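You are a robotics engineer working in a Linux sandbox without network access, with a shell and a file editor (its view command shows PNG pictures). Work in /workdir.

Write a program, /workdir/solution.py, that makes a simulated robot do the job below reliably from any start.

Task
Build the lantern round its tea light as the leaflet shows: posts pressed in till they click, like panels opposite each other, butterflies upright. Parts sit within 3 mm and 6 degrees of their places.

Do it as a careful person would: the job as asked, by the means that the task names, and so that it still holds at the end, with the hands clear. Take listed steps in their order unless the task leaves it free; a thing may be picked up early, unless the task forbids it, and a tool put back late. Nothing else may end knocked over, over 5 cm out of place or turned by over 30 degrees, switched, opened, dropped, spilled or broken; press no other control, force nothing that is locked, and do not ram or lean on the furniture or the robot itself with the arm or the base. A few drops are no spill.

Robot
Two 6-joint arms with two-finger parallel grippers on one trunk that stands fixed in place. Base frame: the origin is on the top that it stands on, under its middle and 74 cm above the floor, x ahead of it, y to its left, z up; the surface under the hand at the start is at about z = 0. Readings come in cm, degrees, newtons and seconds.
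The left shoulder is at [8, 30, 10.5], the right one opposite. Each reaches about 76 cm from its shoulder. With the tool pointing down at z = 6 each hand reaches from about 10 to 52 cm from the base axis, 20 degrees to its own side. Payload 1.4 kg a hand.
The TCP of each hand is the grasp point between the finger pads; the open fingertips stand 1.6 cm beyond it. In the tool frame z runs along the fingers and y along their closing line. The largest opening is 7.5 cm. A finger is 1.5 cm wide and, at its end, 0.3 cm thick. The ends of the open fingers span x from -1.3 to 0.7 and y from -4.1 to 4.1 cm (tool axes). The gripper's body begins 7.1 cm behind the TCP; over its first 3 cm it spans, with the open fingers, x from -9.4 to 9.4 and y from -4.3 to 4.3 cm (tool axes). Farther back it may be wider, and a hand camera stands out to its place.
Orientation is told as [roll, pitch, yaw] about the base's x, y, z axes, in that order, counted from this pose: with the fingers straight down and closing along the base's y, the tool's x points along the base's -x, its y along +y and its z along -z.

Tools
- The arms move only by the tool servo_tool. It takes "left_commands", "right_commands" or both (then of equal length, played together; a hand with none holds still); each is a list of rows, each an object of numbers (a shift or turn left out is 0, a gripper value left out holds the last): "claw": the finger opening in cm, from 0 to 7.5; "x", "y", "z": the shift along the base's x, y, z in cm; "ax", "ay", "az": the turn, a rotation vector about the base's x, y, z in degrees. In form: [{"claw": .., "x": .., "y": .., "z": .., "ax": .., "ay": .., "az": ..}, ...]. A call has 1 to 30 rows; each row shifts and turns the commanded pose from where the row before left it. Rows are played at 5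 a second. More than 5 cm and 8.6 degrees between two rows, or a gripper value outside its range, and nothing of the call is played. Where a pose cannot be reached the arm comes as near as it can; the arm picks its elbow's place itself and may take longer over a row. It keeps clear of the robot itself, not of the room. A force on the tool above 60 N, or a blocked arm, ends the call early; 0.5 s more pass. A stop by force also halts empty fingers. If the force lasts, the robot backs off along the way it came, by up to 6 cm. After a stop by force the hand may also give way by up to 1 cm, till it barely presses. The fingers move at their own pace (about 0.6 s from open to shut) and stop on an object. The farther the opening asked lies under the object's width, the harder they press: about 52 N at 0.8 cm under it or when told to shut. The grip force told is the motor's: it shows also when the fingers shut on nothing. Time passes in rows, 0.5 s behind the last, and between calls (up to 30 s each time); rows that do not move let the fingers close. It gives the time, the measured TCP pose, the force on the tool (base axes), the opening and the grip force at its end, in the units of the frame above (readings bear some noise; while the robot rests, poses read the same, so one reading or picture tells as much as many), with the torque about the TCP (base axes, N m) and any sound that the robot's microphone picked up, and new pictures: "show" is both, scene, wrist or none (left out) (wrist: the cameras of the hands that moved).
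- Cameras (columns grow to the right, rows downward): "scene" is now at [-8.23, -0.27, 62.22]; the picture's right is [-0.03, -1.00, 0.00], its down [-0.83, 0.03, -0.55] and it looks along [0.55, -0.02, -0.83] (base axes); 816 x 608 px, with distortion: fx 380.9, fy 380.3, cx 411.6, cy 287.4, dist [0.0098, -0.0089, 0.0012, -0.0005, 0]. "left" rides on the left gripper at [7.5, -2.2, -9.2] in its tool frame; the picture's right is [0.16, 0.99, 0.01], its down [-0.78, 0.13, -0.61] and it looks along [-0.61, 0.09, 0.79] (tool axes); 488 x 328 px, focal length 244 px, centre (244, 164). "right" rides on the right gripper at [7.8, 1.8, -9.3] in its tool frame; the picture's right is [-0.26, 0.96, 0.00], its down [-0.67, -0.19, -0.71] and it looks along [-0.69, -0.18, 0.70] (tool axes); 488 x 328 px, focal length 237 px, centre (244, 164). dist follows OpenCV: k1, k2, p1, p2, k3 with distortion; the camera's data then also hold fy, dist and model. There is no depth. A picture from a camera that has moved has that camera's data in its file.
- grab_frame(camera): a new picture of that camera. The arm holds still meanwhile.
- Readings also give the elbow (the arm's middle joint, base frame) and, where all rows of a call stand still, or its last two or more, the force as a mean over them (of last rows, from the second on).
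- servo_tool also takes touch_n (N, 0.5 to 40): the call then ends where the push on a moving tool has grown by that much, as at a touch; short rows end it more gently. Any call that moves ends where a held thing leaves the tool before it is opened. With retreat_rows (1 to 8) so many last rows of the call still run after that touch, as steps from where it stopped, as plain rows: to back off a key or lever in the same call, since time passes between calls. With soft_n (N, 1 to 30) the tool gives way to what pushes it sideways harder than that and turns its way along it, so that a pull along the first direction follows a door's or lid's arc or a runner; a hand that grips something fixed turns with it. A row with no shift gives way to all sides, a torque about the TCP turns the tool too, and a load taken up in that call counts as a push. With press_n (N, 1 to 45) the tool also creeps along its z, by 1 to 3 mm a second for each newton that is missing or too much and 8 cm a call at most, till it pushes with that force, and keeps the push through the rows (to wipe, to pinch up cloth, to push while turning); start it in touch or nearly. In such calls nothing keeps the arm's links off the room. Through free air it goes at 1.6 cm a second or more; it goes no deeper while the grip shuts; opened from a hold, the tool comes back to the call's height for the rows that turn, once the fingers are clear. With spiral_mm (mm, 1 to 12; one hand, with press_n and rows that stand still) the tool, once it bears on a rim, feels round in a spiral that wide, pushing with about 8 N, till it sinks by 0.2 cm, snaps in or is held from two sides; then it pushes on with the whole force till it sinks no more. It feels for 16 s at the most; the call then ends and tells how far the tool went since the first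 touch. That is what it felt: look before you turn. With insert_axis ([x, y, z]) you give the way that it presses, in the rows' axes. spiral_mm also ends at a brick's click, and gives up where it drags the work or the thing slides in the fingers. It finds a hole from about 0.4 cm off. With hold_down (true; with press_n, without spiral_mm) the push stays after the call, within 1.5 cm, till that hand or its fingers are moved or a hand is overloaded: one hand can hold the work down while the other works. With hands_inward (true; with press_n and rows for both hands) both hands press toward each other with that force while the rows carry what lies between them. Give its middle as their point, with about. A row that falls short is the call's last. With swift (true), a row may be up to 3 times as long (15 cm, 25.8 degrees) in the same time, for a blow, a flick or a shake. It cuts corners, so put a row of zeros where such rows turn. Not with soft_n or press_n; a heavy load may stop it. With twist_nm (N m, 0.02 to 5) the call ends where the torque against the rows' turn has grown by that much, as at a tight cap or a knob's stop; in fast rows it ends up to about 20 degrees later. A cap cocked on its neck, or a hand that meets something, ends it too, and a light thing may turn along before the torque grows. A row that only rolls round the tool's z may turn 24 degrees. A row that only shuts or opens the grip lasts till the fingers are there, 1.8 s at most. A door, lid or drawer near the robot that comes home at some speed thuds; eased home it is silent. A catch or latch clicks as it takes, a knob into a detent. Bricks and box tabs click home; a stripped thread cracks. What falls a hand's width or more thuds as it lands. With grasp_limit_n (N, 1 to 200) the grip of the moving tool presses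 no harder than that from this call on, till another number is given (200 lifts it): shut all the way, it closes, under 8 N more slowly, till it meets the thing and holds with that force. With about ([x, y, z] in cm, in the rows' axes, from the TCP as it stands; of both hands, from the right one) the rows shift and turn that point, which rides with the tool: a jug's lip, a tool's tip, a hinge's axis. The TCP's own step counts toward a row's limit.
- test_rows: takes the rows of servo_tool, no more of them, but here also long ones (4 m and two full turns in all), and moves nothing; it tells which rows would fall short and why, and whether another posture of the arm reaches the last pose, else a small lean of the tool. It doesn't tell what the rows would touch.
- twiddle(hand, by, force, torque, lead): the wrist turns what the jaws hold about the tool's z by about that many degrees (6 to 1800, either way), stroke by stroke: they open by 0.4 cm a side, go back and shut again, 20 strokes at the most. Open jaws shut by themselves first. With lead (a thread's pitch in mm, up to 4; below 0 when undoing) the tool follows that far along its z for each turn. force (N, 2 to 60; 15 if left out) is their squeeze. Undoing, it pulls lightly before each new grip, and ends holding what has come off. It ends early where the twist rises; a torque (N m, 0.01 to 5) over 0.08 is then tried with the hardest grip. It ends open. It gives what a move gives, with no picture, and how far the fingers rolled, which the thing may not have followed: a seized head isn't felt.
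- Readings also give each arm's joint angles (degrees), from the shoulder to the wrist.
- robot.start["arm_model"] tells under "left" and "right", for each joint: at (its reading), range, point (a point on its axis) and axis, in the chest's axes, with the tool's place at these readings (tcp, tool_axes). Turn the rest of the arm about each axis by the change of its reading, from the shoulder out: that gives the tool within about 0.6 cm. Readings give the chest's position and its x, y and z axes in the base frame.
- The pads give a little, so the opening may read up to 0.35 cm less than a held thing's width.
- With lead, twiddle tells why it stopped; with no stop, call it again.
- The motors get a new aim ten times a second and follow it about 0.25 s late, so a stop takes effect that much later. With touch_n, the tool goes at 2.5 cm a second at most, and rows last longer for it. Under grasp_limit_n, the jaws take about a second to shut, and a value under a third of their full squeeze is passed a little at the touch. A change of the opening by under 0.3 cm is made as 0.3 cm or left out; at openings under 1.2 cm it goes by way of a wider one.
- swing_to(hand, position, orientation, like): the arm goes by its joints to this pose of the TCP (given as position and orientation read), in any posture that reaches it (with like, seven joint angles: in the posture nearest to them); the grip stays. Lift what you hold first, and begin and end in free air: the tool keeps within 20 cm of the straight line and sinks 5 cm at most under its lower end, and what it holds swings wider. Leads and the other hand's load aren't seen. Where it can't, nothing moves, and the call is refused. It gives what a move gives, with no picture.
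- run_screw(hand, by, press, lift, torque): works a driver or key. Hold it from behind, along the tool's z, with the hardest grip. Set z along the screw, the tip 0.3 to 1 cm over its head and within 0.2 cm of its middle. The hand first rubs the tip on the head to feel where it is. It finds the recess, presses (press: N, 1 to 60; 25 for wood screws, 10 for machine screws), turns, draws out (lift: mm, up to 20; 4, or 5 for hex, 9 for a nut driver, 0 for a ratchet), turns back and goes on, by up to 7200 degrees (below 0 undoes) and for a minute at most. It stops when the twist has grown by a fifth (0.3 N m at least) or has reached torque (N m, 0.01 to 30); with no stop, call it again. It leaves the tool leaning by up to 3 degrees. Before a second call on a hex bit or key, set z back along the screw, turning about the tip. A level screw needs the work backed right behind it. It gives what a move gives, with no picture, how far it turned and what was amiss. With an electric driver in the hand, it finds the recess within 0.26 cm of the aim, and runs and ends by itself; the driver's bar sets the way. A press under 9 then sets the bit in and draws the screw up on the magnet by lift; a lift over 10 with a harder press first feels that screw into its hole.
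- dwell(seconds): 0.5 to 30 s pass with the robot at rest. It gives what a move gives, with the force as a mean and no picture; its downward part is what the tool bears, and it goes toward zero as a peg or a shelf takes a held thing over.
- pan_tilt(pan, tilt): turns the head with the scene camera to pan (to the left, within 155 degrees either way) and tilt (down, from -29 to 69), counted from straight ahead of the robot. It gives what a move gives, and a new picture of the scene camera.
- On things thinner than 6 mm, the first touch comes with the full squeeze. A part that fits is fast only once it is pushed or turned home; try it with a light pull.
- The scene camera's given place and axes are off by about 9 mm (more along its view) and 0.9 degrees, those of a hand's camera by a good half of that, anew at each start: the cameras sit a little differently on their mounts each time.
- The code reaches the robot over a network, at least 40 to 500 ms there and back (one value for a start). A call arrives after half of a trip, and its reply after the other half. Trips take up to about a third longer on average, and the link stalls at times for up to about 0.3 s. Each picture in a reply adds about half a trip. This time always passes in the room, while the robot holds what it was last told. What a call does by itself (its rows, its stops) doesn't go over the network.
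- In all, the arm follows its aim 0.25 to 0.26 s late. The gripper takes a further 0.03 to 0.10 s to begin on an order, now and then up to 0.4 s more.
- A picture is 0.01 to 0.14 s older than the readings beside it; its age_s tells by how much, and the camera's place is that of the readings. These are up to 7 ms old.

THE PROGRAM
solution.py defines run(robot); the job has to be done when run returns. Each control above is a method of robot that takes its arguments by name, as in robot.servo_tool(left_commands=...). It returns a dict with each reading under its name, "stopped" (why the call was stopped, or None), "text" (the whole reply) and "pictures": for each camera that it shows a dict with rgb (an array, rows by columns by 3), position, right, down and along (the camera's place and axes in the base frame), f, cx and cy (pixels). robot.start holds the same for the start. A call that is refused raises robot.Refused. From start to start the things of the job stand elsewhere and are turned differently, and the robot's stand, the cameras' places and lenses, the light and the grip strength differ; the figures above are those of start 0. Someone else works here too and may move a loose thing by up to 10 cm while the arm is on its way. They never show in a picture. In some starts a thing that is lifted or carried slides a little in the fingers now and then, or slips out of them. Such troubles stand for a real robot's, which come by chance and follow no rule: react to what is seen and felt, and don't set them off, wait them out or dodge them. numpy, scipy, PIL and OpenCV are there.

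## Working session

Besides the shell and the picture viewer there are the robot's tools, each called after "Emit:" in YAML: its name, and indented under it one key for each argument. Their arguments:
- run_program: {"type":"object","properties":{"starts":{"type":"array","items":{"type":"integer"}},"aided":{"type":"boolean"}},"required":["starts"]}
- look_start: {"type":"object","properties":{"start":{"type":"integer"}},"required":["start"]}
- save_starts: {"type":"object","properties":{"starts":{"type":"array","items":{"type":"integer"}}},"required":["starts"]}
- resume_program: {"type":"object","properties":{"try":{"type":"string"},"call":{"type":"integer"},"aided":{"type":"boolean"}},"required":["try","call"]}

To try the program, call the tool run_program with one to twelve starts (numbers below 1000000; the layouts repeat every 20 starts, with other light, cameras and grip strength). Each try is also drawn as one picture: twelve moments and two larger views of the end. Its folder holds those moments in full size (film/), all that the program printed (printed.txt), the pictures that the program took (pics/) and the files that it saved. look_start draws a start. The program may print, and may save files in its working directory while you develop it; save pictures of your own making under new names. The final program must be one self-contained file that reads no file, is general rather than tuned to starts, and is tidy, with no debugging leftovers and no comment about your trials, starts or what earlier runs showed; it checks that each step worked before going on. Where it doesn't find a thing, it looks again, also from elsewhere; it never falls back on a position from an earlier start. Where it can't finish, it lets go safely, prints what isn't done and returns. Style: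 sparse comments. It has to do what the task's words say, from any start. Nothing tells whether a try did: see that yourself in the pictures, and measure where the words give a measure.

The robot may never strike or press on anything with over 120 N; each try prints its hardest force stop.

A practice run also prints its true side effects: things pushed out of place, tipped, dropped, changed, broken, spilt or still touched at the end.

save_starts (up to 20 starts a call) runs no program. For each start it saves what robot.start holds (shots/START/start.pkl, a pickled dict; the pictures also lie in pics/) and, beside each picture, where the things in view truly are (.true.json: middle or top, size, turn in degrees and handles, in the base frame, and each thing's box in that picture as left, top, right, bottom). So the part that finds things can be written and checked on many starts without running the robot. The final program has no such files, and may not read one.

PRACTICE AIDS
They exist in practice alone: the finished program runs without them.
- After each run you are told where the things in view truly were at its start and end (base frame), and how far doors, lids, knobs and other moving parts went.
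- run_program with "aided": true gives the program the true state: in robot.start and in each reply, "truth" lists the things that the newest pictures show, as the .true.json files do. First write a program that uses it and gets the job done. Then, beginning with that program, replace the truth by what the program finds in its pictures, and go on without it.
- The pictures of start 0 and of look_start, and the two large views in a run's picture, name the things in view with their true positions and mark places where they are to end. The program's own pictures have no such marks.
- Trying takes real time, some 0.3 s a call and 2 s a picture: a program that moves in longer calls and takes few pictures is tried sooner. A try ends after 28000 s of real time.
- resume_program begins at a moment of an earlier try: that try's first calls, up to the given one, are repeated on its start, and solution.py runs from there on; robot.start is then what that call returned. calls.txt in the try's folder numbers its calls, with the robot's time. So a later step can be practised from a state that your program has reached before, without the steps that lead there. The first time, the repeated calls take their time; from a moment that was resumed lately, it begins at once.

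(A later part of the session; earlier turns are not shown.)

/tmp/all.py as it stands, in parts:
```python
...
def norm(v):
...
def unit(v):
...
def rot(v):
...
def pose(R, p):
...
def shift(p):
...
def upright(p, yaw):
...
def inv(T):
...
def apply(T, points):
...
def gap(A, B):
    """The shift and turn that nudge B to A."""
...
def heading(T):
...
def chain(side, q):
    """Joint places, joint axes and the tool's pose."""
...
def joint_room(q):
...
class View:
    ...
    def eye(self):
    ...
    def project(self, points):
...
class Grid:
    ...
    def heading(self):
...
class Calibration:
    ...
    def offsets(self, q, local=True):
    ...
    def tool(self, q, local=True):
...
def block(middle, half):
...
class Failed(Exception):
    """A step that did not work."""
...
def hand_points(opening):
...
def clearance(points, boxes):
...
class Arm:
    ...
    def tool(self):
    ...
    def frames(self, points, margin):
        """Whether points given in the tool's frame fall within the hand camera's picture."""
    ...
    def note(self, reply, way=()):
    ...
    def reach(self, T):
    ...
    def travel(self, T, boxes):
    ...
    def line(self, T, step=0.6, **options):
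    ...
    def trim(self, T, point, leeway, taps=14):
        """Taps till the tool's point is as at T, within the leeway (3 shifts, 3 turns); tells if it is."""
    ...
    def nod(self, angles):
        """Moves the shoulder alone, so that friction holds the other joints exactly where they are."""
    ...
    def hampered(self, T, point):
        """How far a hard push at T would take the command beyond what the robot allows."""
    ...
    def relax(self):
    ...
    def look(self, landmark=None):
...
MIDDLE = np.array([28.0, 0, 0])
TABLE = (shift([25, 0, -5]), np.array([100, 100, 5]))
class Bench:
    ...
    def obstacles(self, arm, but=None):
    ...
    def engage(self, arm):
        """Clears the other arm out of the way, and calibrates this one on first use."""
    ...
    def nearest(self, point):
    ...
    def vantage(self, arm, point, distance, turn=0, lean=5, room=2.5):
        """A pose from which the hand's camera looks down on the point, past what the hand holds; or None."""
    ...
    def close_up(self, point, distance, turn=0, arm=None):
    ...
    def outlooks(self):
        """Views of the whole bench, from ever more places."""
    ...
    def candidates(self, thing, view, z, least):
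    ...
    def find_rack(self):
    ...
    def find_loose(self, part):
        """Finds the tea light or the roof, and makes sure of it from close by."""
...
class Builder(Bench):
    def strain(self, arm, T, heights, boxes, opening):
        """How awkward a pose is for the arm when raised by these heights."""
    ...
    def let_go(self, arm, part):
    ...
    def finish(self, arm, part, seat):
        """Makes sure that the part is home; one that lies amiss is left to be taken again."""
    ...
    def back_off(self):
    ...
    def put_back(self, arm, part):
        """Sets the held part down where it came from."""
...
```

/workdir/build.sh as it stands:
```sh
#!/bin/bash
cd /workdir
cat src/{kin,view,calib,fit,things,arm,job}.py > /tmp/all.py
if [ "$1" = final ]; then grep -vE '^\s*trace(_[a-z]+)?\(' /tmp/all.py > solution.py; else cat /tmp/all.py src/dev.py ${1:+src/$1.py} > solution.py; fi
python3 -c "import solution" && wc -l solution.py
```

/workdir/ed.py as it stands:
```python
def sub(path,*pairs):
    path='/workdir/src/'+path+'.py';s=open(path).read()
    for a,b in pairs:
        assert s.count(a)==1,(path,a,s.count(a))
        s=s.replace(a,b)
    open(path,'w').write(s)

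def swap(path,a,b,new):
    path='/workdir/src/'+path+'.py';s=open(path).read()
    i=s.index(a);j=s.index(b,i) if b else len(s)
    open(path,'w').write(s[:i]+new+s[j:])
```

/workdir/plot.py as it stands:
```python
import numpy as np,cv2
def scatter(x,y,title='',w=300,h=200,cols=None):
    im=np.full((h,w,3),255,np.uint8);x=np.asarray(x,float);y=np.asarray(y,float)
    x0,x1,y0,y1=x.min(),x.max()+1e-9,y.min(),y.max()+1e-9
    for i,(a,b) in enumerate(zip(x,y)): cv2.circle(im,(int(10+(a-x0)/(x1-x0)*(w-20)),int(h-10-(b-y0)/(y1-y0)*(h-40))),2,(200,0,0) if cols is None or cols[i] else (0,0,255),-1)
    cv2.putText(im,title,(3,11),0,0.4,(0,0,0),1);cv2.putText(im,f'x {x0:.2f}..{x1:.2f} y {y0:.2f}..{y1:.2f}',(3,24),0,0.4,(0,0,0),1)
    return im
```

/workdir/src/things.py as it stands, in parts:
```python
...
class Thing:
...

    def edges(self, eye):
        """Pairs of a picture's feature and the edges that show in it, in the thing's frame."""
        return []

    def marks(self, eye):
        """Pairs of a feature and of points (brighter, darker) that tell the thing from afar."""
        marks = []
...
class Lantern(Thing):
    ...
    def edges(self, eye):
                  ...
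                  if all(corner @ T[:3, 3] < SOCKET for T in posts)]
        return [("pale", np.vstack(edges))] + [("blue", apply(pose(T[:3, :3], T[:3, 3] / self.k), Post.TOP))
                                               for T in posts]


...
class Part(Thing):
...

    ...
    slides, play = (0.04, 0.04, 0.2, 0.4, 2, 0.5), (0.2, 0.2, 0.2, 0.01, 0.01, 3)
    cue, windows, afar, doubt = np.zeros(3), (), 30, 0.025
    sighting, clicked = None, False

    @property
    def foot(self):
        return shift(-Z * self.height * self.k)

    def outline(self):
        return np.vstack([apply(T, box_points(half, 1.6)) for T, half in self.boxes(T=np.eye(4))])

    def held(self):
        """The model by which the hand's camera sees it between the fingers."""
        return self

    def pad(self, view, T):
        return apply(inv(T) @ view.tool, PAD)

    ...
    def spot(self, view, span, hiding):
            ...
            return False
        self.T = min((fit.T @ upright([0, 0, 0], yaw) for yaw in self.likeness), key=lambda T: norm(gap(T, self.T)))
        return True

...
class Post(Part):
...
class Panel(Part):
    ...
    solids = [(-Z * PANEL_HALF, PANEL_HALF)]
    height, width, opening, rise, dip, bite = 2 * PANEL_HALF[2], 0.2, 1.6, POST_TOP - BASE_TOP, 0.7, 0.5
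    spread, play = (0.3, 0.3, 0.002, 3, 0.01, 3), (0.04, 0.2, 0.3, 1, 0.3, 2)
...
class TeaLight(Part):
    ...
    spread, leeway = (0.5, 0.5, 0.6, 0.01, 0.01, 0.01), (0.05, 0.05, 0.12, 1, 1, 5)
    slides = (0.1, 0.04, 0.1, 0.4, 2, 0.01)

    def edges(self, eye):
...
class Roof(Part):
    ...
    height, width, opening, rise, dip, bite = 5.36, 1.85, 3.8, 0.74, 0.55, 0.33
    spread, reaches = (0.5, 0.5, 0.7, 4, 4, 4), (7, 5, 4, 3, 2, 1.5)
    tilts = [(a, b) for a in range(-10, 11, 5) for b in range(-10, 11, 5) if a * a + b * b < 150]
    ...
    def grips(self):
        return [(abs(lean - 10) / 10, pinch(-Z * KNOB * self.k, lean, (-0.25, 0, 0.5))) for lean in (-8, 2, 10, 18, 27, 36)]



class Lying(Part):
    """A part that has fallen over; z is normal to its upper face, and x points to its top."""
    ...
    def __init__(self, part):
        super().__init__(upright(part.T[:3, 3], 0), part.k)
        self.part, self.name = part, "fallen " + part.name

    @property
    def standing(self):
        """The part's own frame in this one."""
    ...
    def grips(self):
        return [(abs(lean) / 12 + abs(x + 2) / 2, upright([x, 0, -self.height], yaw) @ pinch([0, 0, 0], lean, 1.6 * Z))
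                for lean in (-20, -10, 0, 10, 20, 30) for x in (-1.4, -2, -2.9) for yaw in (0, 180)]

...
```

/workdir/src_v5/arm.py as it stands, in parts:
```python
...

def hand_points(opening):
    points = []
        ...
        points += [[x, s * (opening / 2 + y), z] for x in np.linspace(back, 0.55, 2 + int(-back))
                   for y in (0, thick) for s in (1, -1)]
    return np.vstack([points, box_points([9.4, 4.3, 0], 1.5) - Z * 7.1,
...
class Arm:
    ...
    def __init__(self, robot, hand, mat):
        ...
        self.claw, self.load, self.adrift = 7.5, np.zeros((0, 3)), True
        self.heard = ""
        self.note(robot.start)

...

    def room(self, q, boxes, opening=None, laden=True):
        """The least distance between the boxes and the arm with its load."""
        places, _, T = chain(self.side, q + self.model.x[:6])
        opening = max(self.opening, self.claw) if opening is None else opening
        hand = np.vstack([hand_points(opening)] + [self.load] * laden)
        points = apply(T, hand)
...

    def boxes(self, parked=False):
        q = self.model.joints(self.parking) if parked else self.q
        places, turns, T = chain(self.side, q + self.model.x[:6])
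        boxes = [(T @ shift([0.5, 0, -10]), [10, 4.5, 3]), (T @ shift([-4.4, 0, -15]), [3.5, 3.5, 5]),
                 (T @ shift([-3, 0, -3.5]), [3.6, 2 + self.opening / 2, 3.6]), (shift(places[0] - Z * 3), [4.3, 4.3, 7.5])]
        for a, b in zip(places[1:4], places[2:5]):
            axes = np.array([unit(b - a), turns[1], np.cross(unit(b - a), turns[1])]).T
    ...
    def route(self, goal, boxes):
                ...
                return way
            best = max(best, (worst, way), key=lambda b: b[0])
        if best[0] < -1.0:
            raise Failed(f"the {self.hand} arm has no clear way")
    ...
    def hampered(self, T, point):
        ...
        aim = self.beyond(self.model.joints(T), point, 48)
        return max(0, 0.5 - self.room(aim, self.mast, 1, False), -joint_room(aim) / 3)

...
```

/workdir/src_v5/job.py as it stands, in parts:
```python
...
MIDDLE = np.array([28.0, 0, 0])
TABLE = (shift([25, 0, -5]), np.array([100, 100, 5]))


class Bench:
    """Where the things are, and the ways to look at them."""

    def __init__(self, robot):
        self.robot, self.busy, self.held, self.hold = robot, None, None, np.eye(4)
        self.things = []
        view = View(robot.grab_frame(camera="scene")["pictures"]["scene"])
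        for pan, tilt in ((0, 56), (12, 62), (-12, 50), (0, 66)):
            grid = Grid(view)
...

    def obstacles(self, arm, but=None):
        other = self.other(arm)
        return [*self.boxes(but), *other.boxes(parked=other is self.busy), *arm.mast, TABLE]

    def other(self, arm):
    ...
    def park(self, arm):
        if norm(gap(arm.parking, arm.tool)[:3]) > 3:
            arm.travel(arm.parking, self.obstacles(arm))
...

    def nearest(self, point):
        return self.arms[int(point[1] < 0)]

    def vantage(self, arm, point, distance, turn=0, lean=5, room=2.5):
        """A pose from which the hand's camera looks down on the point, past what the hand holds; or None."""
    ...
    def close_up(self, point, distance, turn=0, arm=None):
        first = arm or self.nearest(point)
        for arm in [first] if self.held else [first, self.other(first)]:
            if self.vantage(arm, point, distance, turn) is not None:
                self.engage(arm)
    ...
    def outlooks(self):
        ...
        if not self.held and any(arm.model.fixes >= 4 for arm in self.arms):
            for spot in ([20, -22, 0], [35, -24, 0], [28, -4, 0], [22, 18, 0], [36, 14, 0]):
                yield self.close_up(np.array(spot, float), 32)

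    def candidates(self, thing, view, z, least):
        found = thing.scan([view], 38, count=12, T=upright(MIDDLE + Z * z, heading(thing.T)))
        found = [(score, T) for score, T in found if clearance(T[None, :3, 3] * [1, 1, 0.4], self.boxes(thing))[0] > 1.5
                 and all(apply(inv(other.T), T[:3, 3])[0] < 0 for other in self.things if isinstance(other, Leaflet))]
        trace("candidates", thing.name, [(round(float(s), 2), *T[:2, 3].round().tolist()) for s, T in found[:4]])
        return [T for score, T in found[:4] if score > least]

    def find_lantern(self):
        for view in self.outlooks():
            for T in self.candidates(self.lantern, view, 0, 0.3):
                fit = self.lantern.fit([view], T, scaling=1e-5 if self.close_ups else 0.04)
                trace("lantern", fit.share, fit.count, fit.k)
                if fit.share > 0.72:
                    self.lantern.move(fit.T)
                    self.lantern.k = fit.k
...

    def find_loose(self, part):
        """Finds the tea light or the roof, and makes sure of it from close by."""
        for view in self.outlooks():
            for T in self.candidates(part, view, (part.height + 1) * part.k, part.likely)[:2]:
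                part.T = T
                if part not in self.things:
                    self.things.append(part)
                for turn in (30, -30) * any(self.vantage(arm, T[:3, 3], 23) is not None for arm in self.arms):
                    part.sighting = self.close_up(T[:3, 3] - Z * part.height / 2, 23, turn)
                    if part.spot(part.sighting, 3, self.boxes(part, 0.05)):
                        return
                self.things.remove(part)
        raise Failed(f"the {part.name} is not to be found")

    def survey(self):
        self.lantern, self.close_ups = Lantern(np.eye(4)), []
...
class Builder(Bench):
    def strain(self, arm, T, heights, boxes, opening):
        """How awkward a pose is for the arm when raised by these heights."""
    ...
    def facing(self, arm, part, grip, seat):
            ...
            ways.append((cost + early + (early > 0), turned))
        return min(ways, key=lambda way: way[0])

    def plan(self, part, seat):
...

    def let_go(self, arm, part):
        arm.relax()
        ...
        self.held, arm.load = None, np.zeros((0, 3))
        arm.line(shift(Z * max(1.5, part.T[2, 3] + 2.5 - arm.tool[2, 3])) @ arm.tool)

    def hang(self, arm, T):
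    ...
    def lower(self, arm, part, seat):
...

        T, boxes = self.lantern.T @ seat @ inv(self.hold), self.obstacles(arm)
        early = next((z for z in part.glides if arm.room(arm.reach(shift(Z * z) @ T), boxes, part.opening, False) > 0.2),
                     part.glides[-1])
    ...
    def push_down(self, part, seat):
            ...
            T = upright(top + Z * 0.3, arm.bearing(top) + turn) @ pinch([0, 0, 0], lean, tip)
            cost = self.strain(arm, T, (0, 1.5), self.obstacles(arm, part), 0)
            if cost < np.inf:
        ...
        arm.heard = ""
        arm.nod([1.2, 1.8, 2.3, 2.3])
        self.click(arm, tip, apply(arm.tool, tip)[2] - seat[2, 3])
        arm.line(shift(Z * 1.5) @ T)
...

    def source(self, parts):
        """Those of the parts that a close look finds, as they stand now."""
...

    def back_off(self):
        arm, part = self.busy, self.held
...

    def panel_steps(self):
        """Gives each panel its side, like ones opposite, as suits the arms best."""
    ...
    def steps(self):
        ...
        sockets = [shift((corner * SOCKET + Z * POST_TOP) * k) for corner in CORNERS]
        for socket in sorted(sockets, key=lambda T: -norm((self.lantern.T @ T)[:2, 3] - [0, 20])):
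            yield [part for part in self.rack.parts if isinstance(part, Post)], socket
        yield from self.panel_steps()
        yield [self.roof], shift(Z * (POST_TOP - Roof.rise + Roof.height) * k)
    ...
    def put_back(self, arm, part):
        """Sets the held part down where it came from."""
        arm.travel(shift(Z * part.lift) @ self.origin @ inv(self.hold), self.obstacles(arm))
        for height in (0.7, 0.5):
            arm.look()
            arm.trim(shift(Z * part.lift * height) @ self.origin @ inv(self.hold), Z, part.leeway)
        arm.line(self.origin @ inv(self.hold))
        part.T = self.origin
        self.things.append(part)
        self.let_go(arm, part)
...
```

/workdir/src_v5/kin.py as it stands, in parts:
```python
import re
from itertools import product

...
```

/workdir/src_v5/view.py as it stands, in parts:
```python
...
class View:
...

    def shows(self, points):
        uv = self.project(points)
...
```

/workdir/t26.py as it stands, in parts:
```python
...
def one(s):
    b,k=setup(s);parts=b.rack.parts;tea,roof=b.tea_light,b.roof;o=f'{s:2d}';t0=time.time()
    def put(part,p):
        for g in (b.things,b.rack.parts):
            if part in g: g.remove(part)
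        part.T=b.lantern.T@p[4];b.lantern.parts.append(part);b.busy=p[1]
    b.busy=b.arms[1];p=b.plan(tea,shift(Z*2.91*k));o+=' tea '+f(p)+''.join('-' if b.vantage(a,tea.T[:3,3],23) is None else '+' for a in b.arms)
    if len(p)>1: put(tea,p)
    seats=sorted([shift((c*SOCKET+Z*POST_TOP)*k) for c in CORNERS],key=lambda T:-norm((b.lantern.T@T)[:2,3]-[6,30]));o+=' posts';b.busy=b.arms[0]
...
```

View /workdir/v/a.png

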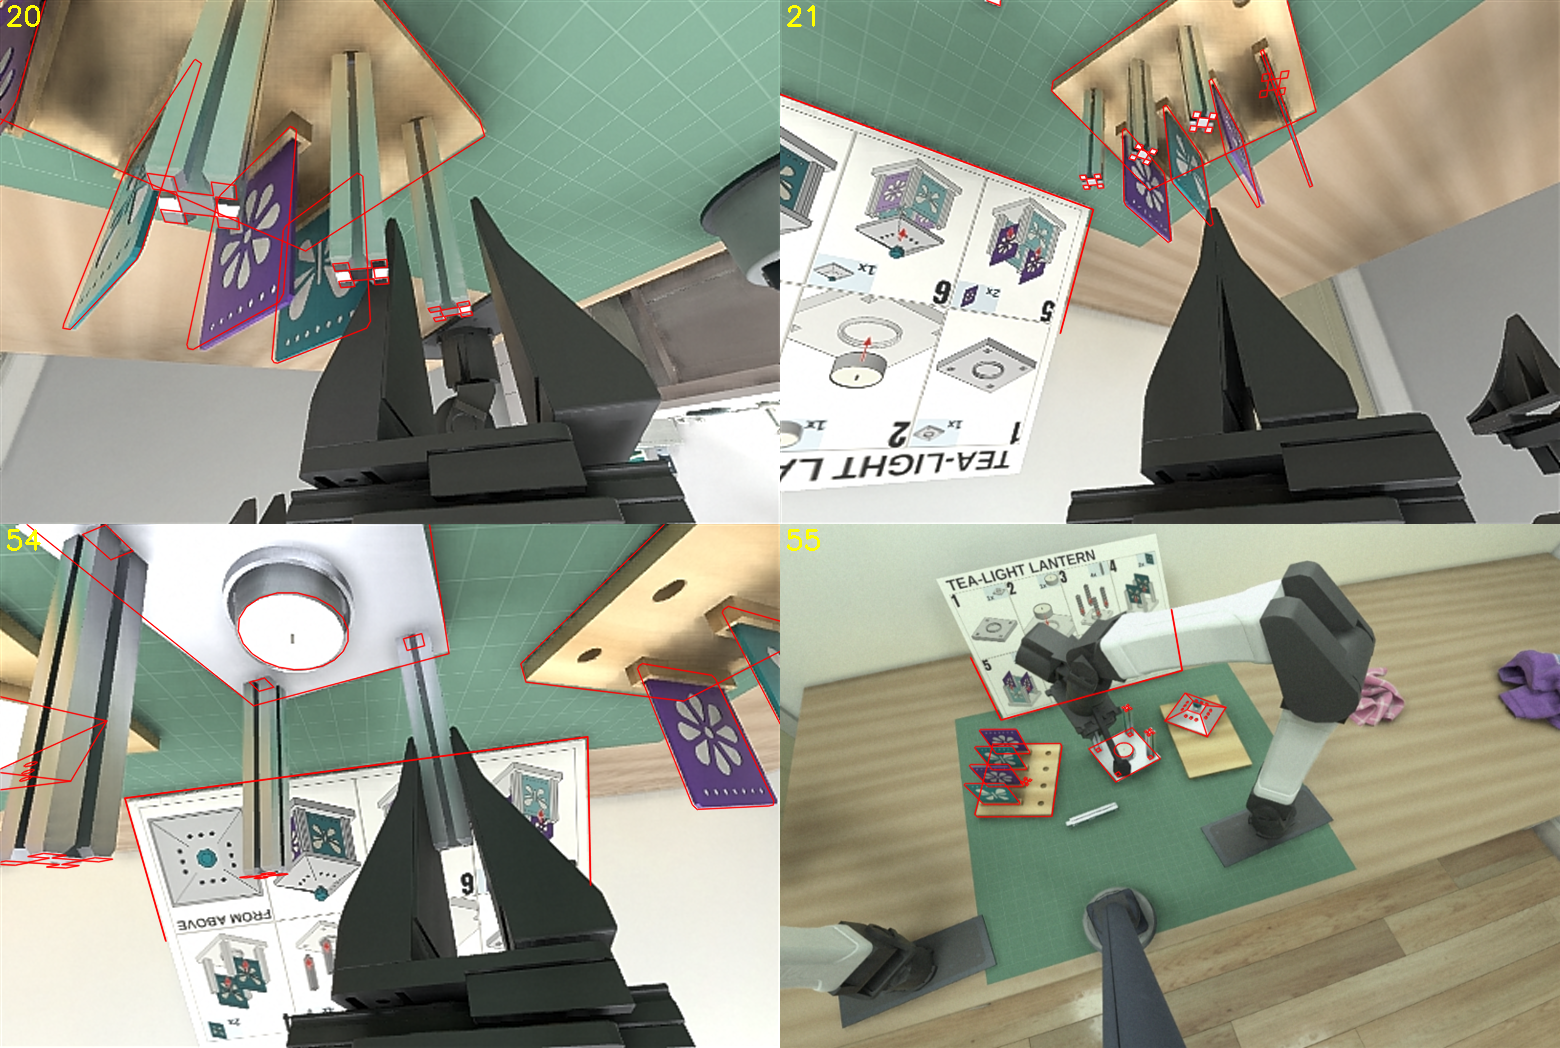

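```bash
cd /workdir && python3 v1.py 020_start69 88 89; python3 - <<'EOF'
from lib import *
L=pickle.load(open('runs/020_start69/log.pkl','rb'));o=L[89];tool=o['T']@inv(o['mount']);print(tool,o['q'])
P=apply(tool,hand_points(1.6));H=hand_points(1.6)
for c,n,T,k,w in o['things']:
    t=globals()[c](T,k,*([n.split()[0]] if c=='Panel' else []));d=clearance(P,t.boxes());print(n,w,T[:3,3],round(d.min(),2),H[d.argmin()])
EOF
grep -n "" runs/020_start69/calls.txt | sed -n 385,405p | cut -c1-160
```

```text
[[ 0.23  0.97 -0.11 29.79]
 [ 0.89 -0.26 -0.38 15.43]
 [-0.4  -0.01 -0.92 11.28]
 [ 0.    0.    0.    1.  ]] [ 23.5    5.76 102.03  71.34  65.45 -81.54]
leaflet leaflet [44.5  5.   0. ] 13.35 [ 11.    5.  -10.1]
base base [24.1  -5.96 -0.  ] 17.97 [-0.45  1.08  1.6 ]
tea light base [24.1  -5.96  3.03] 20.21 [-0.45 -0.8   1.6 ]
post base [ 26.94 -10.51  10.54] 22.17 [-9.4  4.3 -7.1]
post base [28.66 -3.12 10.54] 15.59 [-4.45  2.26 -3.  ]
post base [19.55 -8.79 10.54] 22.42 [-9.4  -2.87 -7.1 ]
post base [21.27 -1.4  10.54] 15.81 [-4.45 -2.26 -3.  ]
teal panel base [24.97 -2.26 10.06] 16.29 [-4.45  2.26 -3.  ]
teal panel base [23.24 -9.65 10.06] 22.94 [-9.4  4.3 -7.1]
rack rack [31. 12.  0.] 7.29 [0.55 1.08 1.6 ]
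purple panel rack [30.26 14.76  9.69] 0.03 [0.55 0.8  1.6 ]
purple panel rack [37.76 12.35  9.69] 7.26 [0.55 1.27 0.4 ]
roof roof [ 33.4  -21.4    6.63] 31.68 [-2.1   1.38 -0.3 ]
385:385 753.0 s servo_tool
386:386 754.6 s servo_tool
387:387 756.2 s servo_tool
388:388 757.9 s servo_tool
389:389 759.3 s servo_tool
390:390 761.5 s servo_tool
391:391 764.2 s servo_tool
392:392 765.6 s servo_tool
393:393 767.7 s servo_tool
394:394 772.0 s servo_tool
395:395 773.0 s servo_tool
396:396 778.9 s servo_tool
397:397 779.9 s servo_tool
398:398 783.1 s servo_tool
399:399 784.2 s servo_tool
400:400 786.0 s servo_tool
401:401 787.8 s servo_tool
402:402 789.5 s servo_tool
403:403 791.7 s servo_tool
404:404 793.9 s servo_tool
405:405 798.1 s servo_tool
```

View /workdir/v/a.png

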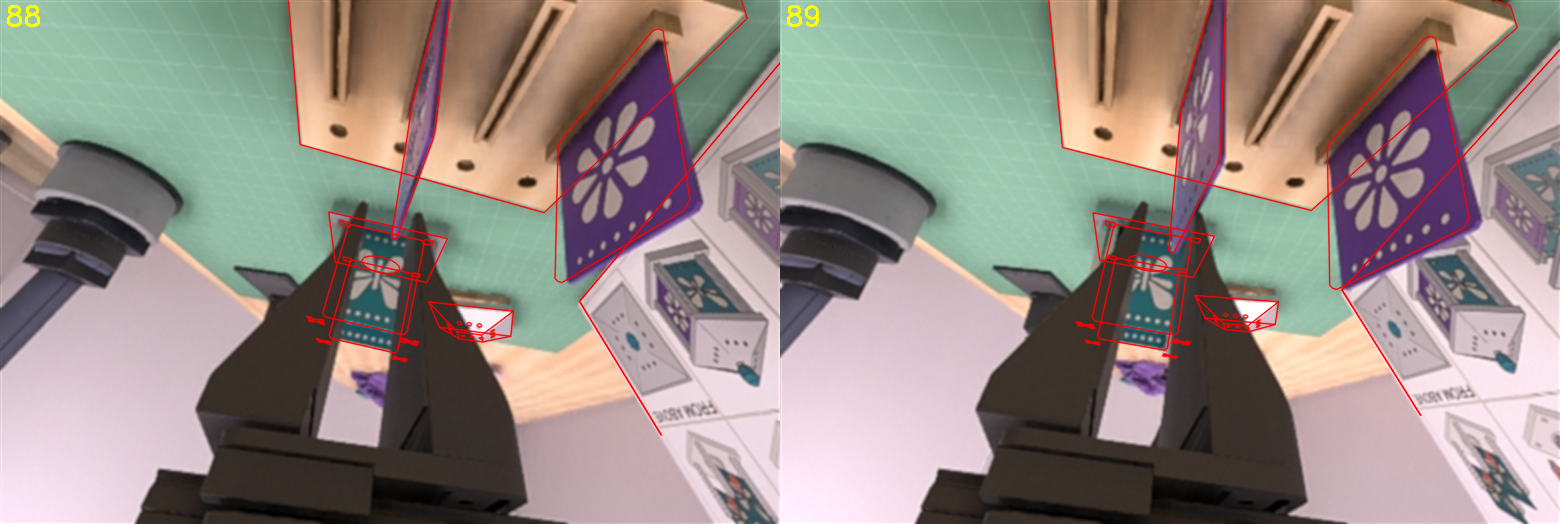

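```bash
cd /workdir && python3 - <<'EOF'
from ed import *
sub('arm',
('''        self.heard = ""
        self.note(robot.start)''','''        self.heard, self.offers = "", None
        self.note(robot.start)'''),
('''    @property
    def mast(self):''','''    @property
    def parked(self):
        return self.model.joints(self.parking)

    @property
    def mast(self):'''),
('''    def boxes(self, parked=False):
        q = self.model.joints(self.parking) if parked else self.q
        places, turns, T = chain(self.side, q + self.model.x[:6])
        boxes = [(T @ shift([0.5, 0, -10]), [10, 4.5, 3]), (T @ shift([-4.4, 0, -15]), [3.5, 3.5, 5]),
                 (T @ shift([-3, 0, -3.5]), [3.6, 2 + self.opening / 2, 3.6]), (shift(places[0] - Z * 3), [4.3, 4.3, 7.5])]
''','''    def boxes(self, q=None, opening=None):
        q, half = self.q if q is None else q, (self.opening if opening is None else opening) / 2
        places, turns, T = chain(self.side, q + self.model.offsets(q))
        boxes = [(T @ shift([0.5, 0, -10]), [10, 4.5, 3]), (T @ shift([-4.4, 0, -15]), [3.5, 3.5, 5]),
                 (T @ pose(rot(Y * 41), [-2.7, 0, -3.3]), [1.5, half + 0.8, 5.2]),
                 (T @ shift([-1.5, 0, -4.8]), [2.1, half + 2.3, 2.4]), (shift(places[0] - Z * 3), [4.3, 4.3, 7.5])]
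'''))

sub('things',
('''        return [("pale", np.vstack(edges))] + [("blue", apply(pose(T[:3, :3], T[:3, 3] / self.k), Post.TOP))
                                               for T in posts]''',
'''        tops = [("blue", apply(pose(T[:3, :3], T[:3, 3] / self.k), Post.TOP)) for T in posts if eye[2] > POST_TOP + 7]
        return [("pale", np.vstack(edges)), *tops]'''),
('''    cue, windows, afar, doubt = np.zeros(3), (), 30, 0.025
    sighting, clicked = None, False
''','''    cue, windows, afar, doubt, span = np.zeros(3), (), 30, 0.025, 1.3
    sighting, origin, lying, clicked = None, None, None, False
'''),
('''    def outline(self):
        return np.vstack([apply(T, box_points''','''    @property
    def alike(self):
        """The turns of its frame that leave it as it is."""
        return [upright([0, 0, 0], yaw) for yaw in self.likeness]

    def outline(self):
        return np.vstack([apply(T, box_points'''),
('''min((fit.T @ upright([0, 0, 0], yaw) for yaw in self.likeness), key''','''min((fit.T @ turn for turn in self.alike), key'''),
('''    def edges(self, eye):
        return [("blue", self.TOP)]
''','''    def edges(self, eye):
        return [("blue", self.TOP)]

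    def fallen(self):
        return LyingPost(self)
'''),
('''    def held(self):
        return HeldPanel(self.T, self.k, self.colour)
''','''    def held(self):
        return HeldPanel(self.T, self.k, self.colour)

    def fallen(self):
        return LyingPanel(self)
'''),
('''    slides = (0.1, 0.04, 0.1, 0.4, 2, 0.01)
''','''    slides, span = (0.1, 0.04, 0.1, 0.4, 2, 0.01), 3
'''),
('''    spread, reaches = (0.5, 0.5, 0.7, 4, 4, 4), (7, 5, 4, 3, 2, 1.5)''','''    spread, reaches, span = (0.5, 0.5, 0.7, 4, 4, 4), (7, 5, 4, 3, 2, 1.5), 3'''),
('''for lean in (-8, 2, 10, 18, 27, 36)]



''','''for lean in (-8, 2, 10, 18, 27, 36)]


'''),
('''        self.part, self.name = part, "fallen " + part.name
''','''        self.part, self.name = part, "fallen " + part.name
        if part.name == "purple panel":
            self.likeness = (0, 180)
'''),
('''        return [(abs(lean) / 12 + abs(x + 2) / 2, upright([x, 0, -self.height], yaw) @ pinch([0, 0, 0], lean, 1.6 * Z))
                for lean in (-20, -10, 0, 10, 20, 30) for x in (-1.4, -2, -2.9) for yaw in (0, 180)]''',
'''        return [(abs(lean) / 12 + (x + 2.9), upright([x, 0, 0.3 - self.height], yaw) @ pinch([0, 0, 0], lean, 1.6 * Z))
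                for lean in (-20, -10, 0, 10, 20, 30) for x in (-1.5, -2.2, -2.9) for yaw in (0, 180)]'''))

sub('job',
('''    def obstacles(self, arm, but=None):
        other = self.other(arm)
        return [*self.boxes(but), *other.boxes(parked=other is self.busy), *arm.mast, TABLE]
''','''    def obstacles(self, arm, but=None, later=False):
        """What the arm has to keep clear of, now or later, once the other one is parked."""
        other = self.other(arm)
        return [*self.boxes(but), *other.boxes(other.parked if later or other is self.busy else None), *arm.mast, TABLE]

    def standing(self, margin):
        return [box for whole in self.things for part in whole.parts for box in part.boxes(margin)]

    def forget(self, part):
        for group in (self.things, self.rack.parts, self.lantern.parts):
            if part in group:
                group.remove(part)

    @property
    def free_arms(self):
        return [self.busy] if self.held else [arm for arm in self.arms if not arm.offers]
'''),
('''        if norm(gap(arm.parking, arm.tool)[:3]) > 3:''','''        if norm(gap(arm.parking, arm.tool)[:3]) > 3 and not arm.offers:'''),
('''        first = arm or self.nearest(point)
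        for arm in [first] if self.held else [first, self.other(first)]:
''','''        first = arm or self.nearest(point)
        for arm in sorted(self.free_arms, key=lambda arm: arm is not first):
'''),
('''            for spot in ([20, -22, 0], [35, -24, 0], [28, -4, 0], [22, 18, 0], [36, 14, 0]):
                yield self.close_up(np.array(spot, float), 32)
''','''            spots = MIDDLE + [[-8, -22, 0], [7, -24, 0], [-8, 0, 0], [10, -4, 0], [-6, 20, 0], [8, 16, 0]]
            for spot in (self.lantern.T[:3, 3], *spots):
                if self.in_sight(spot):
                    yield self.close_up(spot, 30)

    def in_sight(self, point):
        return any(self.vantage(arm, point, 27) is not None for arm in self.free_arms)
'''))
swap('job','    def candidates(','    def find_lantern','''    def candidates(self, thing, view, z, least):
        """The likeliest places of the thing; only what was dropped may lie on or against another thing."""
        leaflets = [other for other in self.things if isinstance(other, Leaflet)]
        others = self.boxes(thing)
        if isinstance(thing, Part) and thing.origin is not None:
            view.cover(self.standing(0.15) + [box for leaflet in leaflets for box in leaflet.boxes()])
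            others = []
        found = thing.scan([view], 38, count=12, T=upright(MIDDLE + Z * z, heading(thing.T)))
        found = [(score, T) for score, T in found if clearance(T[None, :3, 3] * [1, 1, 0.4], others)[0] > 1.5
                 and all(apply(inv(leaflet.T), T[:3, 3])[0] < 0 for leaflet in leaflets)]
        trace("candidates", thing.name, [(round(float(s), 2), *T[:2, 3].round().tolist()) for s, T in found[:4]])
        return [T for score, T in found[:4] if score > least]

''')
swap('job','    def find_loose','    def survey','''    def find_loose(self, part):
        """Finds a part that may be anywhere, and makes sure of it from close by."""
        for view in self.outlooks():
            for part.T in self.candidates(part, view, (part.height + 1) * part.k, part.likely)[:2]:
                self.forget(part)
                self.things.append(part)
                for turn in (30, -30) * self.in_sight(part.T[:3, 3]):
                    part.sighting = self.close_up(part.T[:3, 3] - Z * part.height / 2, 23, turn)
                    if part.spot(part.sighting, 3, self.standing(0.05)):
                        return
                self.forget(part)
        raise Failed(f"the {part.name} is not to be found")

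''')
swap('job','    def strain','    def let_go','''    def strain(self, arm, poses, boxes, openings):
        """How awkward these poses are for the arm."""
        joints = [arm.model.joints(T) for T in poses]
        free = min(map(joint_room, joints))
        room = min(arm.room(q, boxes, openings, False) for q in joints) if free > 2.5 else 0
        stretch = norm(poses[0][:2, 3] - [6, 30 * arm.side]) / 40
        return np.inf if room < 0.15 else 0.06 * max(0, 9 - free) ** 2 + 10 * max(0, 0.9 - room) ** 2 + stretch ** 2

    def facing(self, arm, part, grip, seat):
        """The best of the seat's like turns, with its cost."""
        boxes, rise = self.obstacles(arm, part, later=True), max(2.5 - grip[2, 3], part.rise + 1.5)
        ways = []
        for turn, early in product(part.alike, part.glides):
            T = self.lantern.T @ seat @ turn @ grip
            cost = self.strain(arm, [shift(Z * early) @ T, shift(Z * rise) @ T], boxes, (part.width, part.opening))
            if cost < np.inf and isinstance(part, Post):
                cost += 2 * arm.hampered(T, (inv(grip) @ part.foot)[:3, 3])
            ways.append((cost + early + (early > 0), seat @ turn))
        return min(ways, key=first)

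    def taking(self, arm, part, grip, boxes):
        """The best of the part's like turns to take it by, with its cost."""
        return min(((self.strain(arm, [part.T @ turn @ grip, part.T @ turn @ poised(grip)], boxes, [part.opening]), turn)
                    for turn in part.alike), key=first)

    def plan(self, part, seat, arms=None, extra=()):
        """The cost, arm, turn of the part's frame and grip that leave the most room."""
        best = (np.inf,)
        for arm in arms or self.free_arms:
            boxes = [*self.obstacles(arm, part), *extra]
            for effort, grip in sorted(part.grips(), key=first):
                effort += 0.7 * (arm is not self.busy)
                corners = apply(inv(grip), part.outline())
                if effort > best[0] or corners[:, 2].min() < -6.2 or not arm.frames(apply(inv(grip), part.cue), 22):
                    continue
                cost, turn = self.taking(arm, part, grip, boxes)
                if effort + cost < best[0]:
                    best = min(best, (effort + cost + self.facing(arm, part, grip, seat)[0], arm, turn, grip), key=first)
        return best

    def choose(self, parts, seat):
        for _ in range(2):
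            plan, part = min(((self.plan(part, seat), part) for part in parts), key=lambda p: p[0][0])
            if len(plan) == 1:
                raise Failed(f"no arm can bring the {part.name} to its place")
            _, arm, turn, grip = plan
            ready = arm.model.fixes >= 4
            self.engage(arm)
            if ready:
                break
        trace("PLAN", part.name, plan[0], arm.hand, grip[:3, 3], np.degrees(np.arcsin(grip[0, 2])))
        part.T = part.T @ turn
        return arm, part, grip

    def approach(self, arm, part, grip):
        """Sets the open fingers round the part, once the hand's camera has seen it there; tells whether they got there."""
        arm.claw = part.opening
        for _ in range(3):
            arm.travel(part.T @ poised(grip), self.obstacles(arm))
            if not part.confirm(arm.look(), self.boxes(part, 0.05)):
                raise Failed(f"the {part.name} is no longer where it was")
            miss = gap(part.T @ poised(grip), arm.tool)
            if norm(miss[:2]) < 0.8 and norm(miss[3:]) < 5:
                break
        arm.trim(part.T @ poised(grip), Z, (0.12, 0.12, 0.3, 1, 1, 1))
        arm.line(part.T @ grip, 0.3)
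        arm.look()
        arm.trim(part.T @ grip, Z, (0.06, 0.06, 0.12, 0.6, 0.6, 0.8))
        trace("at", gap(part.T @ grip, arm.tool))
        if norm(gap(part.T @ grip, arm.tool)[:3]) > 0.5:
            return False
        if isinstance(part, Lying):
            arm.nod(TOUCH)
        return True

    def take(self, arm, part, grip):
        if self.approach(arm, part, grip):
            arm.grip(0, part.squeeze)
        if abs(arm.opening - part.width * part.k) > 0.4:
            self.let_go(arm, part)
            raise Failed(f"the fingers did not close on the {part.name}")
        hold = inv(arm.tool) @ part.T
        across, upward = Y * np.sign(hold[1, 1]), unit(hold[:3, 2] * [1, 0, 1])
        self.hold = self.grasp = pose(np.array([np.cross(across, upward), across, upward]).T, hold[:3, 3] * [1, 0, 1])
        self.held, self.slid, arm.heard, arm.load = part, 0.0, "", apply(self.hold, part.outline())
        if self.other(arm).offers:
            self.release(self.other(arm))
        else:
            part.origin = part.T
        self.forget(part)
        if part.origin is part.T and not arm.line(shift(Z * part.lift) @ arm.tool):
            raise Failed(f"the {part.name} did not come up")

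''')
sub('job',
('''        arm.line(shift(Z * max(1.5, part.T[2, 3] + 2.5 - arm.tool[2, 3])) @ arm.tool)
''','''        arm.line(shift(part.T[:3, 2] * max(1.5, 2.5 - (inv(part.T) @ arm.tool)[2, 3])) @ arm.tool)
'''),
('''arm.room(arm.reach(shift(Z * z) @ T), boxes, part.opening, False) > 0.2),''','''arm.room(arm.reach(shift(Z * z) @ T), boxes, openings, False) > 0.2),'''),
('''        T, boxes = self.lantern.T @ seat @ inv(self.hold), self.obstacles(arm)
''','''        T, boxes, openings = self.lantern.T @ seat @ inv(self.hold), self.obstacles(arm), (part.width, part.opening)
'''),
('''self.strain(arm, T, (0, 1.5), self.obstacles(arm, part), 0)''','''self.strain(arm, [T, shift(Z * 1.5) @ T], self.obstacles(arm, part), [0])'''),
('''        arm.nod([1.2, 1.8, 2.3, 2.3])
''','''        arm.nod(TOUCH)
'''),
('''np.array([100, 100, 5]))
''','''np.array([100, 100, 5]))
TOUCH = (1.2, 1.8, 2.3, 2.3)


def first(option):
    return option[0]


def poised(grip):
    return shift(Z * (2.5 - grip[2, 3])) @ grip
'''),
('''min(ways, key=lambda way: way[0])
        self.engage''','''min(ways, key=first)
        self.engage'''),
('''key=lambda b: b[0])
                if best[0] > room''','''key=first)
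                if best[0] > room'''),
('''        first = arm or self.nearest(point)
        for arm in sorted(self.free_arms, key=lambda arm: arm is not first):''','''        favoured = arm or self.arms[int(point[1] < 0)]
        for arm in sorted(self.free_arms, key=lambda arm: arm is not favoured):'''),
('''    def nearest(self, point):
        return self.arms[int(point[1] < 0)]

''',''))
swap('job','    def source','    def put(','''    def stations(self, giver, lying, grip):
        """Poses in which the giver can hold the part out in free air, the easiest for both arms first."""
        taker, part, ways = self.other(giver), lying.part, []
        for x, y, z, yaw, slope in product((18, 26, 34), range(-20, 21, 8), (9, 13, 17), range(0, 360, 20), (90, 70, 50)):
            T = pose(rot(Z * yaw) @ rot(-Y * slope), [x, y, z])
            free = joint_room(giver.model.joints(T @ grip))
            if free > 7:
                grips = [T @ lying.standing @ turn @ poised(pinch(-Z, 15)) for turn in part.alike]
                free = min(free, 18, max(joint_room(taker.model.joints(G)) for G in grips))
                ways += [(abs(y) / 8 - free - slope / 10, T)] * (free > 5)
        boxes = self.obstacles(giver, lying, later=True)
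        for _, T in sorted(ways, key=first):
            if min(giver.room(giver.reach(T @ grip), boxes, [lying.opening], False),
                   clearance(apply(T, lying.outline()), boxes).min()) > 2:
                yield T

    def plan_offer(self, lying, seat):
        """The arm and grip that pick a lying part up, and the pose in which the other arm can take it over."""
        part, picks = lying.part, []
        for giver, turn, (effort, grip) in product(self.arms, lying.alike, lying.grips()):
            poses = [lying.T @ turn @ shift(Z * z) @ grip for z in (0, lying.lift)]
            cost = self.strain(giver, poses, self.obstacles(giver, lying)[:-1], [lying.opening])
            picks += [(effort + cost, giver, turn, grip)] * (cost < np.inf)
        tried = []
        for _, giver, turn, grip in sorted(picks, key=first):
            tried.append((giver, grip[1, 1] > 0))
            if tried.count(tried[-1]) in (1, 4):
                for station in islice(self.stations(giver, lying, grip), 0, 18, 3):
                    part.T = station @ lying.standing
                    giving = giver.boxes(giver.reach(station @ grip), lying.width)
                    if self.plan(part, seat, [self.other(giver)], giving)[0] < np.inf:
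                        lying.T = lying.T @ turn
                        return giver, grip, station
        raise Failed(f"the {lying.name} lies where it cannot be picked up")

    def retrieve(self, part, seat):
        """Finds a part that has fallen over; unless it leans steeply, one hand holds it out for the other."""
        lying = part.lying = part.lying or part.fallen()
        for arm in self.arms:
            if arm.model.fixes < 4:
                self.engage(arm)
        self.find_loose(lying)
        for turn in (-35, 35):
            view = self.close_up(lying.T[:3, 3], 23, turn)
            if lying.confirm(view, self.standing(0.05)):
                lying.sighting = view
        part.T, part.spread, part.sighting = lying.T @ lying.standing, (0.4, 0.4, 0.1, 1.5, 1.5, 3), None
        self.forget(lying)
        if self.plan(part, seat)[0] < np.inf:
            self.things.append(part)
            return
        self.things.append(lying)
        giver, grip, station = self.plan_offer(lying, seat)
        trace("OFFER", giver.hand, grip[:3, 2:].T.ravel(), grip[1, 1], station[:3, 3], station[:3, 0])
        self.engage(giver)
        self.take(giver, lying, grip)
        giver.travel(station @ inv(self.hold), self.obstacles(giver))
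        part.T = giver.tool @ self.hold @ lying.standing
        self.things.append(part)
        self.held, giver.offers = None, lying
        for turn in (0, 40, -40):
            part.sighting = self.close_up(part.T[:3, 3], 18, turn)
            if part.spot(part.sighting, 2, self.standing(0.05)):
                return
        raise Failed(f"the {part.name} is not to be seen in the other hand")

    def release(self, giver):
        giver.grip(giver.offers.opening)
        giver.offers, giver.load = None, np.zeros((0, 3))
        if joint_room(giver.model.joints(giver.tool @ shift(-Z * 3))) > 1:
            giver.line(giver.tool @ shift(-Z * 3))
        giver.travel(giver.parking, self.obstacles(giver) + self.busy.boxes())

    def source(self, parts):
        """Those of the parts that a close look finds in the rack or the lantern, as they stand now."""
        parts = [part for part in parts if part in self.rack.parts + self.lantern.parts]
        for turn in (0, 0, 40, -40) * bool(parts):
            middle = np.mean([part.T[:3, 3] for part in parts], 0)
            view = self.close_up(middle, 21, turn, None if turn else self.busy)
            found = [part for part in parts if part.spot(view, part.span, self.boxes(part, 0.05))]
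            if found:
                return found
            if parts[0].origin is None:
                self.find_rack()
        return []

    def fetch(self, parts, seat):
        found = self.source(parts)
        if not found:
            self.forget(parts[0])
            if isinstance(parts[0], (Post, Panel)):
                self.retrieve(parts[0], seat)
            else:
                self.find_loose(parts[0])
        self.take(*self.choose(found or parts[:1], seat))

''')
swap('job','    def back_off','    def panel_steps','''    def back_off(self, seat=None):
        """Notes where a part that has slipped out is likeliest to be, and brings the hands back to a plain state."""
        arm, part = self.busy, self.held
        arm.relax()
        if part and arm.opening < 0.3 * part.width:
            self.held, arm.load = None, np.zeros((0, 3))
            if isinstance(part, Lying):
                self.things.append(part)
            elif seat is not None and norm((arm.tool @ self.hold - self.lantern.T @ seat)[:2, 3]) < 4:
                self.placed, part.T = part, self.lantern.T @ seat
                self.lantern.parts.append(part)
            elif isinstance(part, (Post, Panel)):
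                part.T = part.origin
                self.rack.parts.append(part)
        for _ in range(6):
            above = shift(Z * 2) @ arm.tool
            if arm.room(arm.q, [*self.boxes(), TABLE]) > 1.2 or joint_room(arm.model.joints(above)) < 1:
                break
            arm.line(above)
        for giver in self.arms:
            if giver.offers:
                self.engage(giver)
                self.forget(giver.offers.part)
                self.held, giver.offers = giver.offers, None
                return self.back_off()
        if isinstance(self.held, Lying):
            self.put_back(arm, self.held)

    def build_in(self, parts, seat):
        """Builds one of the parts in, and takes the work up again where something goes wrong."""
        self.placed = None
        for attempt in range(9):
            try:
                if attempt:
                    self.back_off(seat)
                if not self.held and not self.placed:
                    fresh = [part for part in parts if part.origin is None]
                    stray = [part for part in parts if part.origin is not None]
                    self.fetch(fresh or stray if attempt % 3 == 2 else stray[-1:] or fresh, seat)
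                if self.held:
                    seat = self.put(self.busy, self.held, seat)
                return self.finish(self.busy, self.placed, seat)
            except (Failed, self.robot.Refused) as trouble:
                trace("TROUBLE", trouble)
                reason = str(trouble)
        raise Failed(reason)

''')
sub('job',
('''        for socket in sorted(sockets, key=lambda T: -norm((self.lantern.T @ T)[:2, 3] - [0, 20])):
            yield [part for part in self.rack.parts if isinstance(part, Post)], socket
''','''        posts = [part for part in self.rack.parts if isinstance(part, Post)]
        for socket in sorted(sockets, key=lambda T: -norm((self.lantern.T @ T)[:2, 3] - [0, 20])):
            yield [post for post in posts if post not in self.lantern.parts], socket
'''),
('''        arm.travel(shift(Z * part.lift) @ self.origin @ inv(self.hold), self.obstacles(arm))
        for height in (0.7, 0.5):
            arm.look()
            arm.trim(shift(Z * part.lift * height) @ self.origin @ inv(self.hold), Z, part.leeway)
        arm.line(self.origin @ inv(self.hold))
        part.T = self.origin
''','''        T = part.origin @ inv(self.hold)
        arm.travel(shift(Z * part.lift) @ T, self.obstacles(arm))
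        for height in (0.7, 0.5):
            arm.look()
            arm.trim(shift(Z * part.lift * height) @ T, Z, part.leeway)
        arm.line(T, 0.3)
        part.T = part.origin
'''))
sub('arm',
('''    def room(self, q, boxes, opening=None, laden=True):''','''    def room(self, q, boxes, openings=(), laden=True):'''),
('''        opening = max(self.opening, self.claw) if opening is None else opening
        hand = np.vstack([hand_points(opening)] + [self.load] * laden)''','''        hand = np.vstack([hand_points(*openings or [round(max(self.opening, self.claw), 1)])] + [self.load] * laden)'''),
('''def hand_points(opening):''','''@lru_cache(None)
def hand_points(*openings):'''),
('''                   for y in (0, thick) for s in (1, -1)]''','''                   for y in (0, thick) for s in (1, -1) for opening in openings]'''))
sub('kin',('from itertools import product','from functools import lru_cache\nfrom itertools import islice, product'))
sub('view',('''    def shows(self, points):''','''    def cover(self, boxes):
        """Blanks out what the boxes hide."""
        for T, half in boxes:
            corners = np.clip(self.project(apply(T, block(0, half))), -9999, 9999)
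            cv2.fillConvexPoly(self.hand, cv2.convexHull(corners.round().astype(np.int32)), 1)

    def shows(self, points):'''))
sub('things',('''        self.part, self.name = part, "fallen " + part.name
''','''        self.part, self.name, self.origin = part, "fallen " + part.name, self.T
'''))
EOF
./build.sh
python3 - <<'EOF'
s=open('/workdir/t26.py').read()
s=s.replace("part.T=b.lantern.T@p[4];","part.T=b.lantern.T@seat;").replace("def put(part,p):","def put(part,p,seat):").replace("put(tea,p)","put(tea,p,shift(Z*2.91*k))").replace("put(part,p)\n","put(part,p,seat)\n")
open('/workdir/t26.py','w').write(s)
EOF
time python3 t26.py
```

```text
2110 solution.pymultiprocessing.pool.RemoteTraceback: 
"""
Traceback (most recent call last):
  File "/workdir/t26.py", line 34, in one
    p,part=min(((b.plan(q,seat),q) for q in parts if q.name=='post'),key=lambda x:x[0][0]);o+=f(p)[0];put(part,p,seat)
           ~~~^^^^^^^^^^^^^^^^^^^^^^^^^^^^^^^^^^^^^^^^^^^^^^^^^^^^^^^^^^^^^^^^^^^^^^^^^^^^
  File "/workdir/t26.py", line 34, in <genexpr>
    p,part=min(((b.plan(q,seat),q) for q in parts if q.name=='post'),key=lambda x:x[0][0]);o+=f(p)[0];put(part,p,seat)
                 ~~~~~~^^^^^^^^
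  File "<string>", line 1629, in plan
  File "<string>", line 1608, in facing
  File "<string>", line 1339, in hampered
  File "<string>", line 1228, in room
TypeError: lib.hand_points() argument after * must be an iterable, not int
"""

The above exception was the direct cause of the following exception:

Traceback (most recent call last):
  File "/workdir/t26.py", line 40, in <module>
    for o in Pool(2).imap(one,[int(a) for a in sys.argv[1:]] or [s for s in SHOTS if s<20]): print(o)
             ~~~~~~~~~~~~^^^^^^^^^^^^^^^^^^^^^^^^^^^^^^^^^^^^^^^^^^^^^^^^^^^^^^^^^^^^^^^^^^
TypeError: lib.hand_points() argument after * must be an iterable, not int

real	0m3.318s
user	0m6.259s
sys	0m0.125s
```

```bash
cd /workdir && python3 - <<'EOF'
from ed import *
sub('arm',('self.room(aim, self.mast, 1, False)','self.room(aim, self.mast, [1], False)'))
sub('things',('2 * PANEL_HALF[2], 0.2, 1.6,','2 * PANEL_HALF[2], 0.2, 2.3,'))
EOF
time python3 t26.py
```

```text
 0 tea r2.9/3++ postsllll |l2.5/22/2 l2.9/22/2 |l2.0/16/2 l2.4/16/2 |l2.1/16/2 l2.5/16/2 |l3.0/22/3 l3.3/22/3 roof r1.1/10
 1 tea r2.4/3++ postsrrrr |r4.9/16/3 l2.8/22/3 |r4.8/16/3 l6.4/29/3 |r4.2/10/2 l2.8/16/2 |r4.3/10/2 l3.1/22/3 roof r0.8/10
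 2 tea r3.0/3++ postsllll |r4.5/22/2 r8.1/36/2 |r4.4/22/2 r8.0/36/2 |l2.2/16/2 l2.6/16/2 |l2.2/16/2 l2.5/16/2 roof r1.7/10
 3 tea r3.2/3++ postsllll |l2.7/22/3 l3.0/22/3 |r4.2/22/3 l7.5/22/4 |l1.9/16/2 l2.1/16/2 |l2.0/16/2 l2.2/16/2 roof r1.4/10
 4 tea r2.9/3++ postsllll |l2.1/16/2 l2.5/16/2 |l2.2/16/2 l2.6/16/2 |l3.2/22/3 l3.6/22/3 |l2.1/16/2 l2.6/16/2 roof r1.7/10
 5 tea r9.4/-31++ postsrrrr |r3.3/16/2 r3.8/22/2 |r3.4/16/2 r3.9/22/2 |r3.6/22/2 r3.8/22/2 |r3.6/16/2 r3.9/22/2 roof r0.6/10
 6 tea r2.8/3++ postsllll |l2.2/16/2 l2.6/16/2 |l2.3/16/2 l2.7/16/2 |l3.4/22/3 l3.7/22/3 |r7.4/16/2 r8.7/22/3 roof r0.9/10
 7 tea r2.7/3++ postsrrrr |r3.7/16/2 r4.1/22/2 |r3.6/16/2 r4.0/22/2 |r3.8/22/2 r3.9/22/2 |r4.5/22/3 r4.7/22/3 roof r1.0/10
 8 tea r5.1/-16++ postsrrrr |r4.2/16/3 r4.3/16/3 |r4.4/16/3 r4.5/16/3 |l2.6/22/3 l2.9/22/3 |l2.2/16/2 l2.6/16/2 roof r0.7/10
 9 tea r2.5/3++ postsllll |l2.4/22/3 l2.9/22/3 |l3.6/29/2 l4.1/29/2 |l2.4/22/3 l2.9/22/3 |l2.9/22/3 l3.4/22/3 roof r1.2/10
10 tea r3.1/3++ postsllll |l2.3/16/2 l2.6/16/2 |l2.2/16/2 l2.5/16/2 |l5.3/22/3 l5.7/22/3 |l2.3/22/2 l2.7/22/2 roof r1.8/10
11 tea r2.7/3++ postsllll |r8.2/22/4 l2.3/16/2 |r4.2/22/3 l2.7/22/3 |r3.6/16/2 l2.6/22/3 |r3.7/16/2 r4.3/22/3 roof r1.4/10
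12 tea r2.6/3++ postsrrrr |l2.8/22/2 l3.2/22/2 |r3.5/16/2 r4.1/22/3 |r3.4/16/2 r4.0/22/2 |l2.8/22/2 l3.2/22/2 roof r1.2/10
13 tea r3.2/3++ postsllll |l2.3/16/2 l2.5/16/2 |l2.1/16/2 l2.4/16/2 |l2.9/22/3 l3.1/22/3 |r6.1/29/2 l10.5/29/4 roof r1.8/10
14 tea r2.9/3++ postsllll |l2.7/22/3 l2.9/22/3 |r3.4/16/2 r4.1/22/2 |l2.2/16/2 l2.4/16/2 |l2.8/22/3 l2.9/22/3 roof r1.5/10
15 tea r2.8/3++ postsllll |l2.8/22/3 l3.1/22/3 |l2.6/22/3 l2.8/22/3 |l2.6/22/3 l2.8/22/3 |l3.3/22/3 l3.6/22/3 roof r1.1/10
16 tea r2.9/3++ postsllll |r7.9/22/2 r10.3/36/3 |r7.9/22/2 r10.3/36/3 |l2.9/22/2 l3.3/22/2 |l2.9/22/2 l3.2/22/2 roof r1.2/10
17 tea r2.7/3++ postsllll |l2.8/22/3 l3.2/22/3 |l2.0/16/2 l2.4/16/2 |l1.9/16/2 l2.3/16/2 |l2.0/16/2 l2.4/16/2 roof r1.0/10
19 tea r2.8/3++ postsllll |l4.2/10/2 l4.6/10/2 |l3.8/10/2 l4.1/10/2 |r4.6/22/3 r7.1/29/3 |r4.7/22/3 l6.3/16/4 roof r1.1/10
real	2m6.888s
user	3m59.383s
sys	0m0.290s
```

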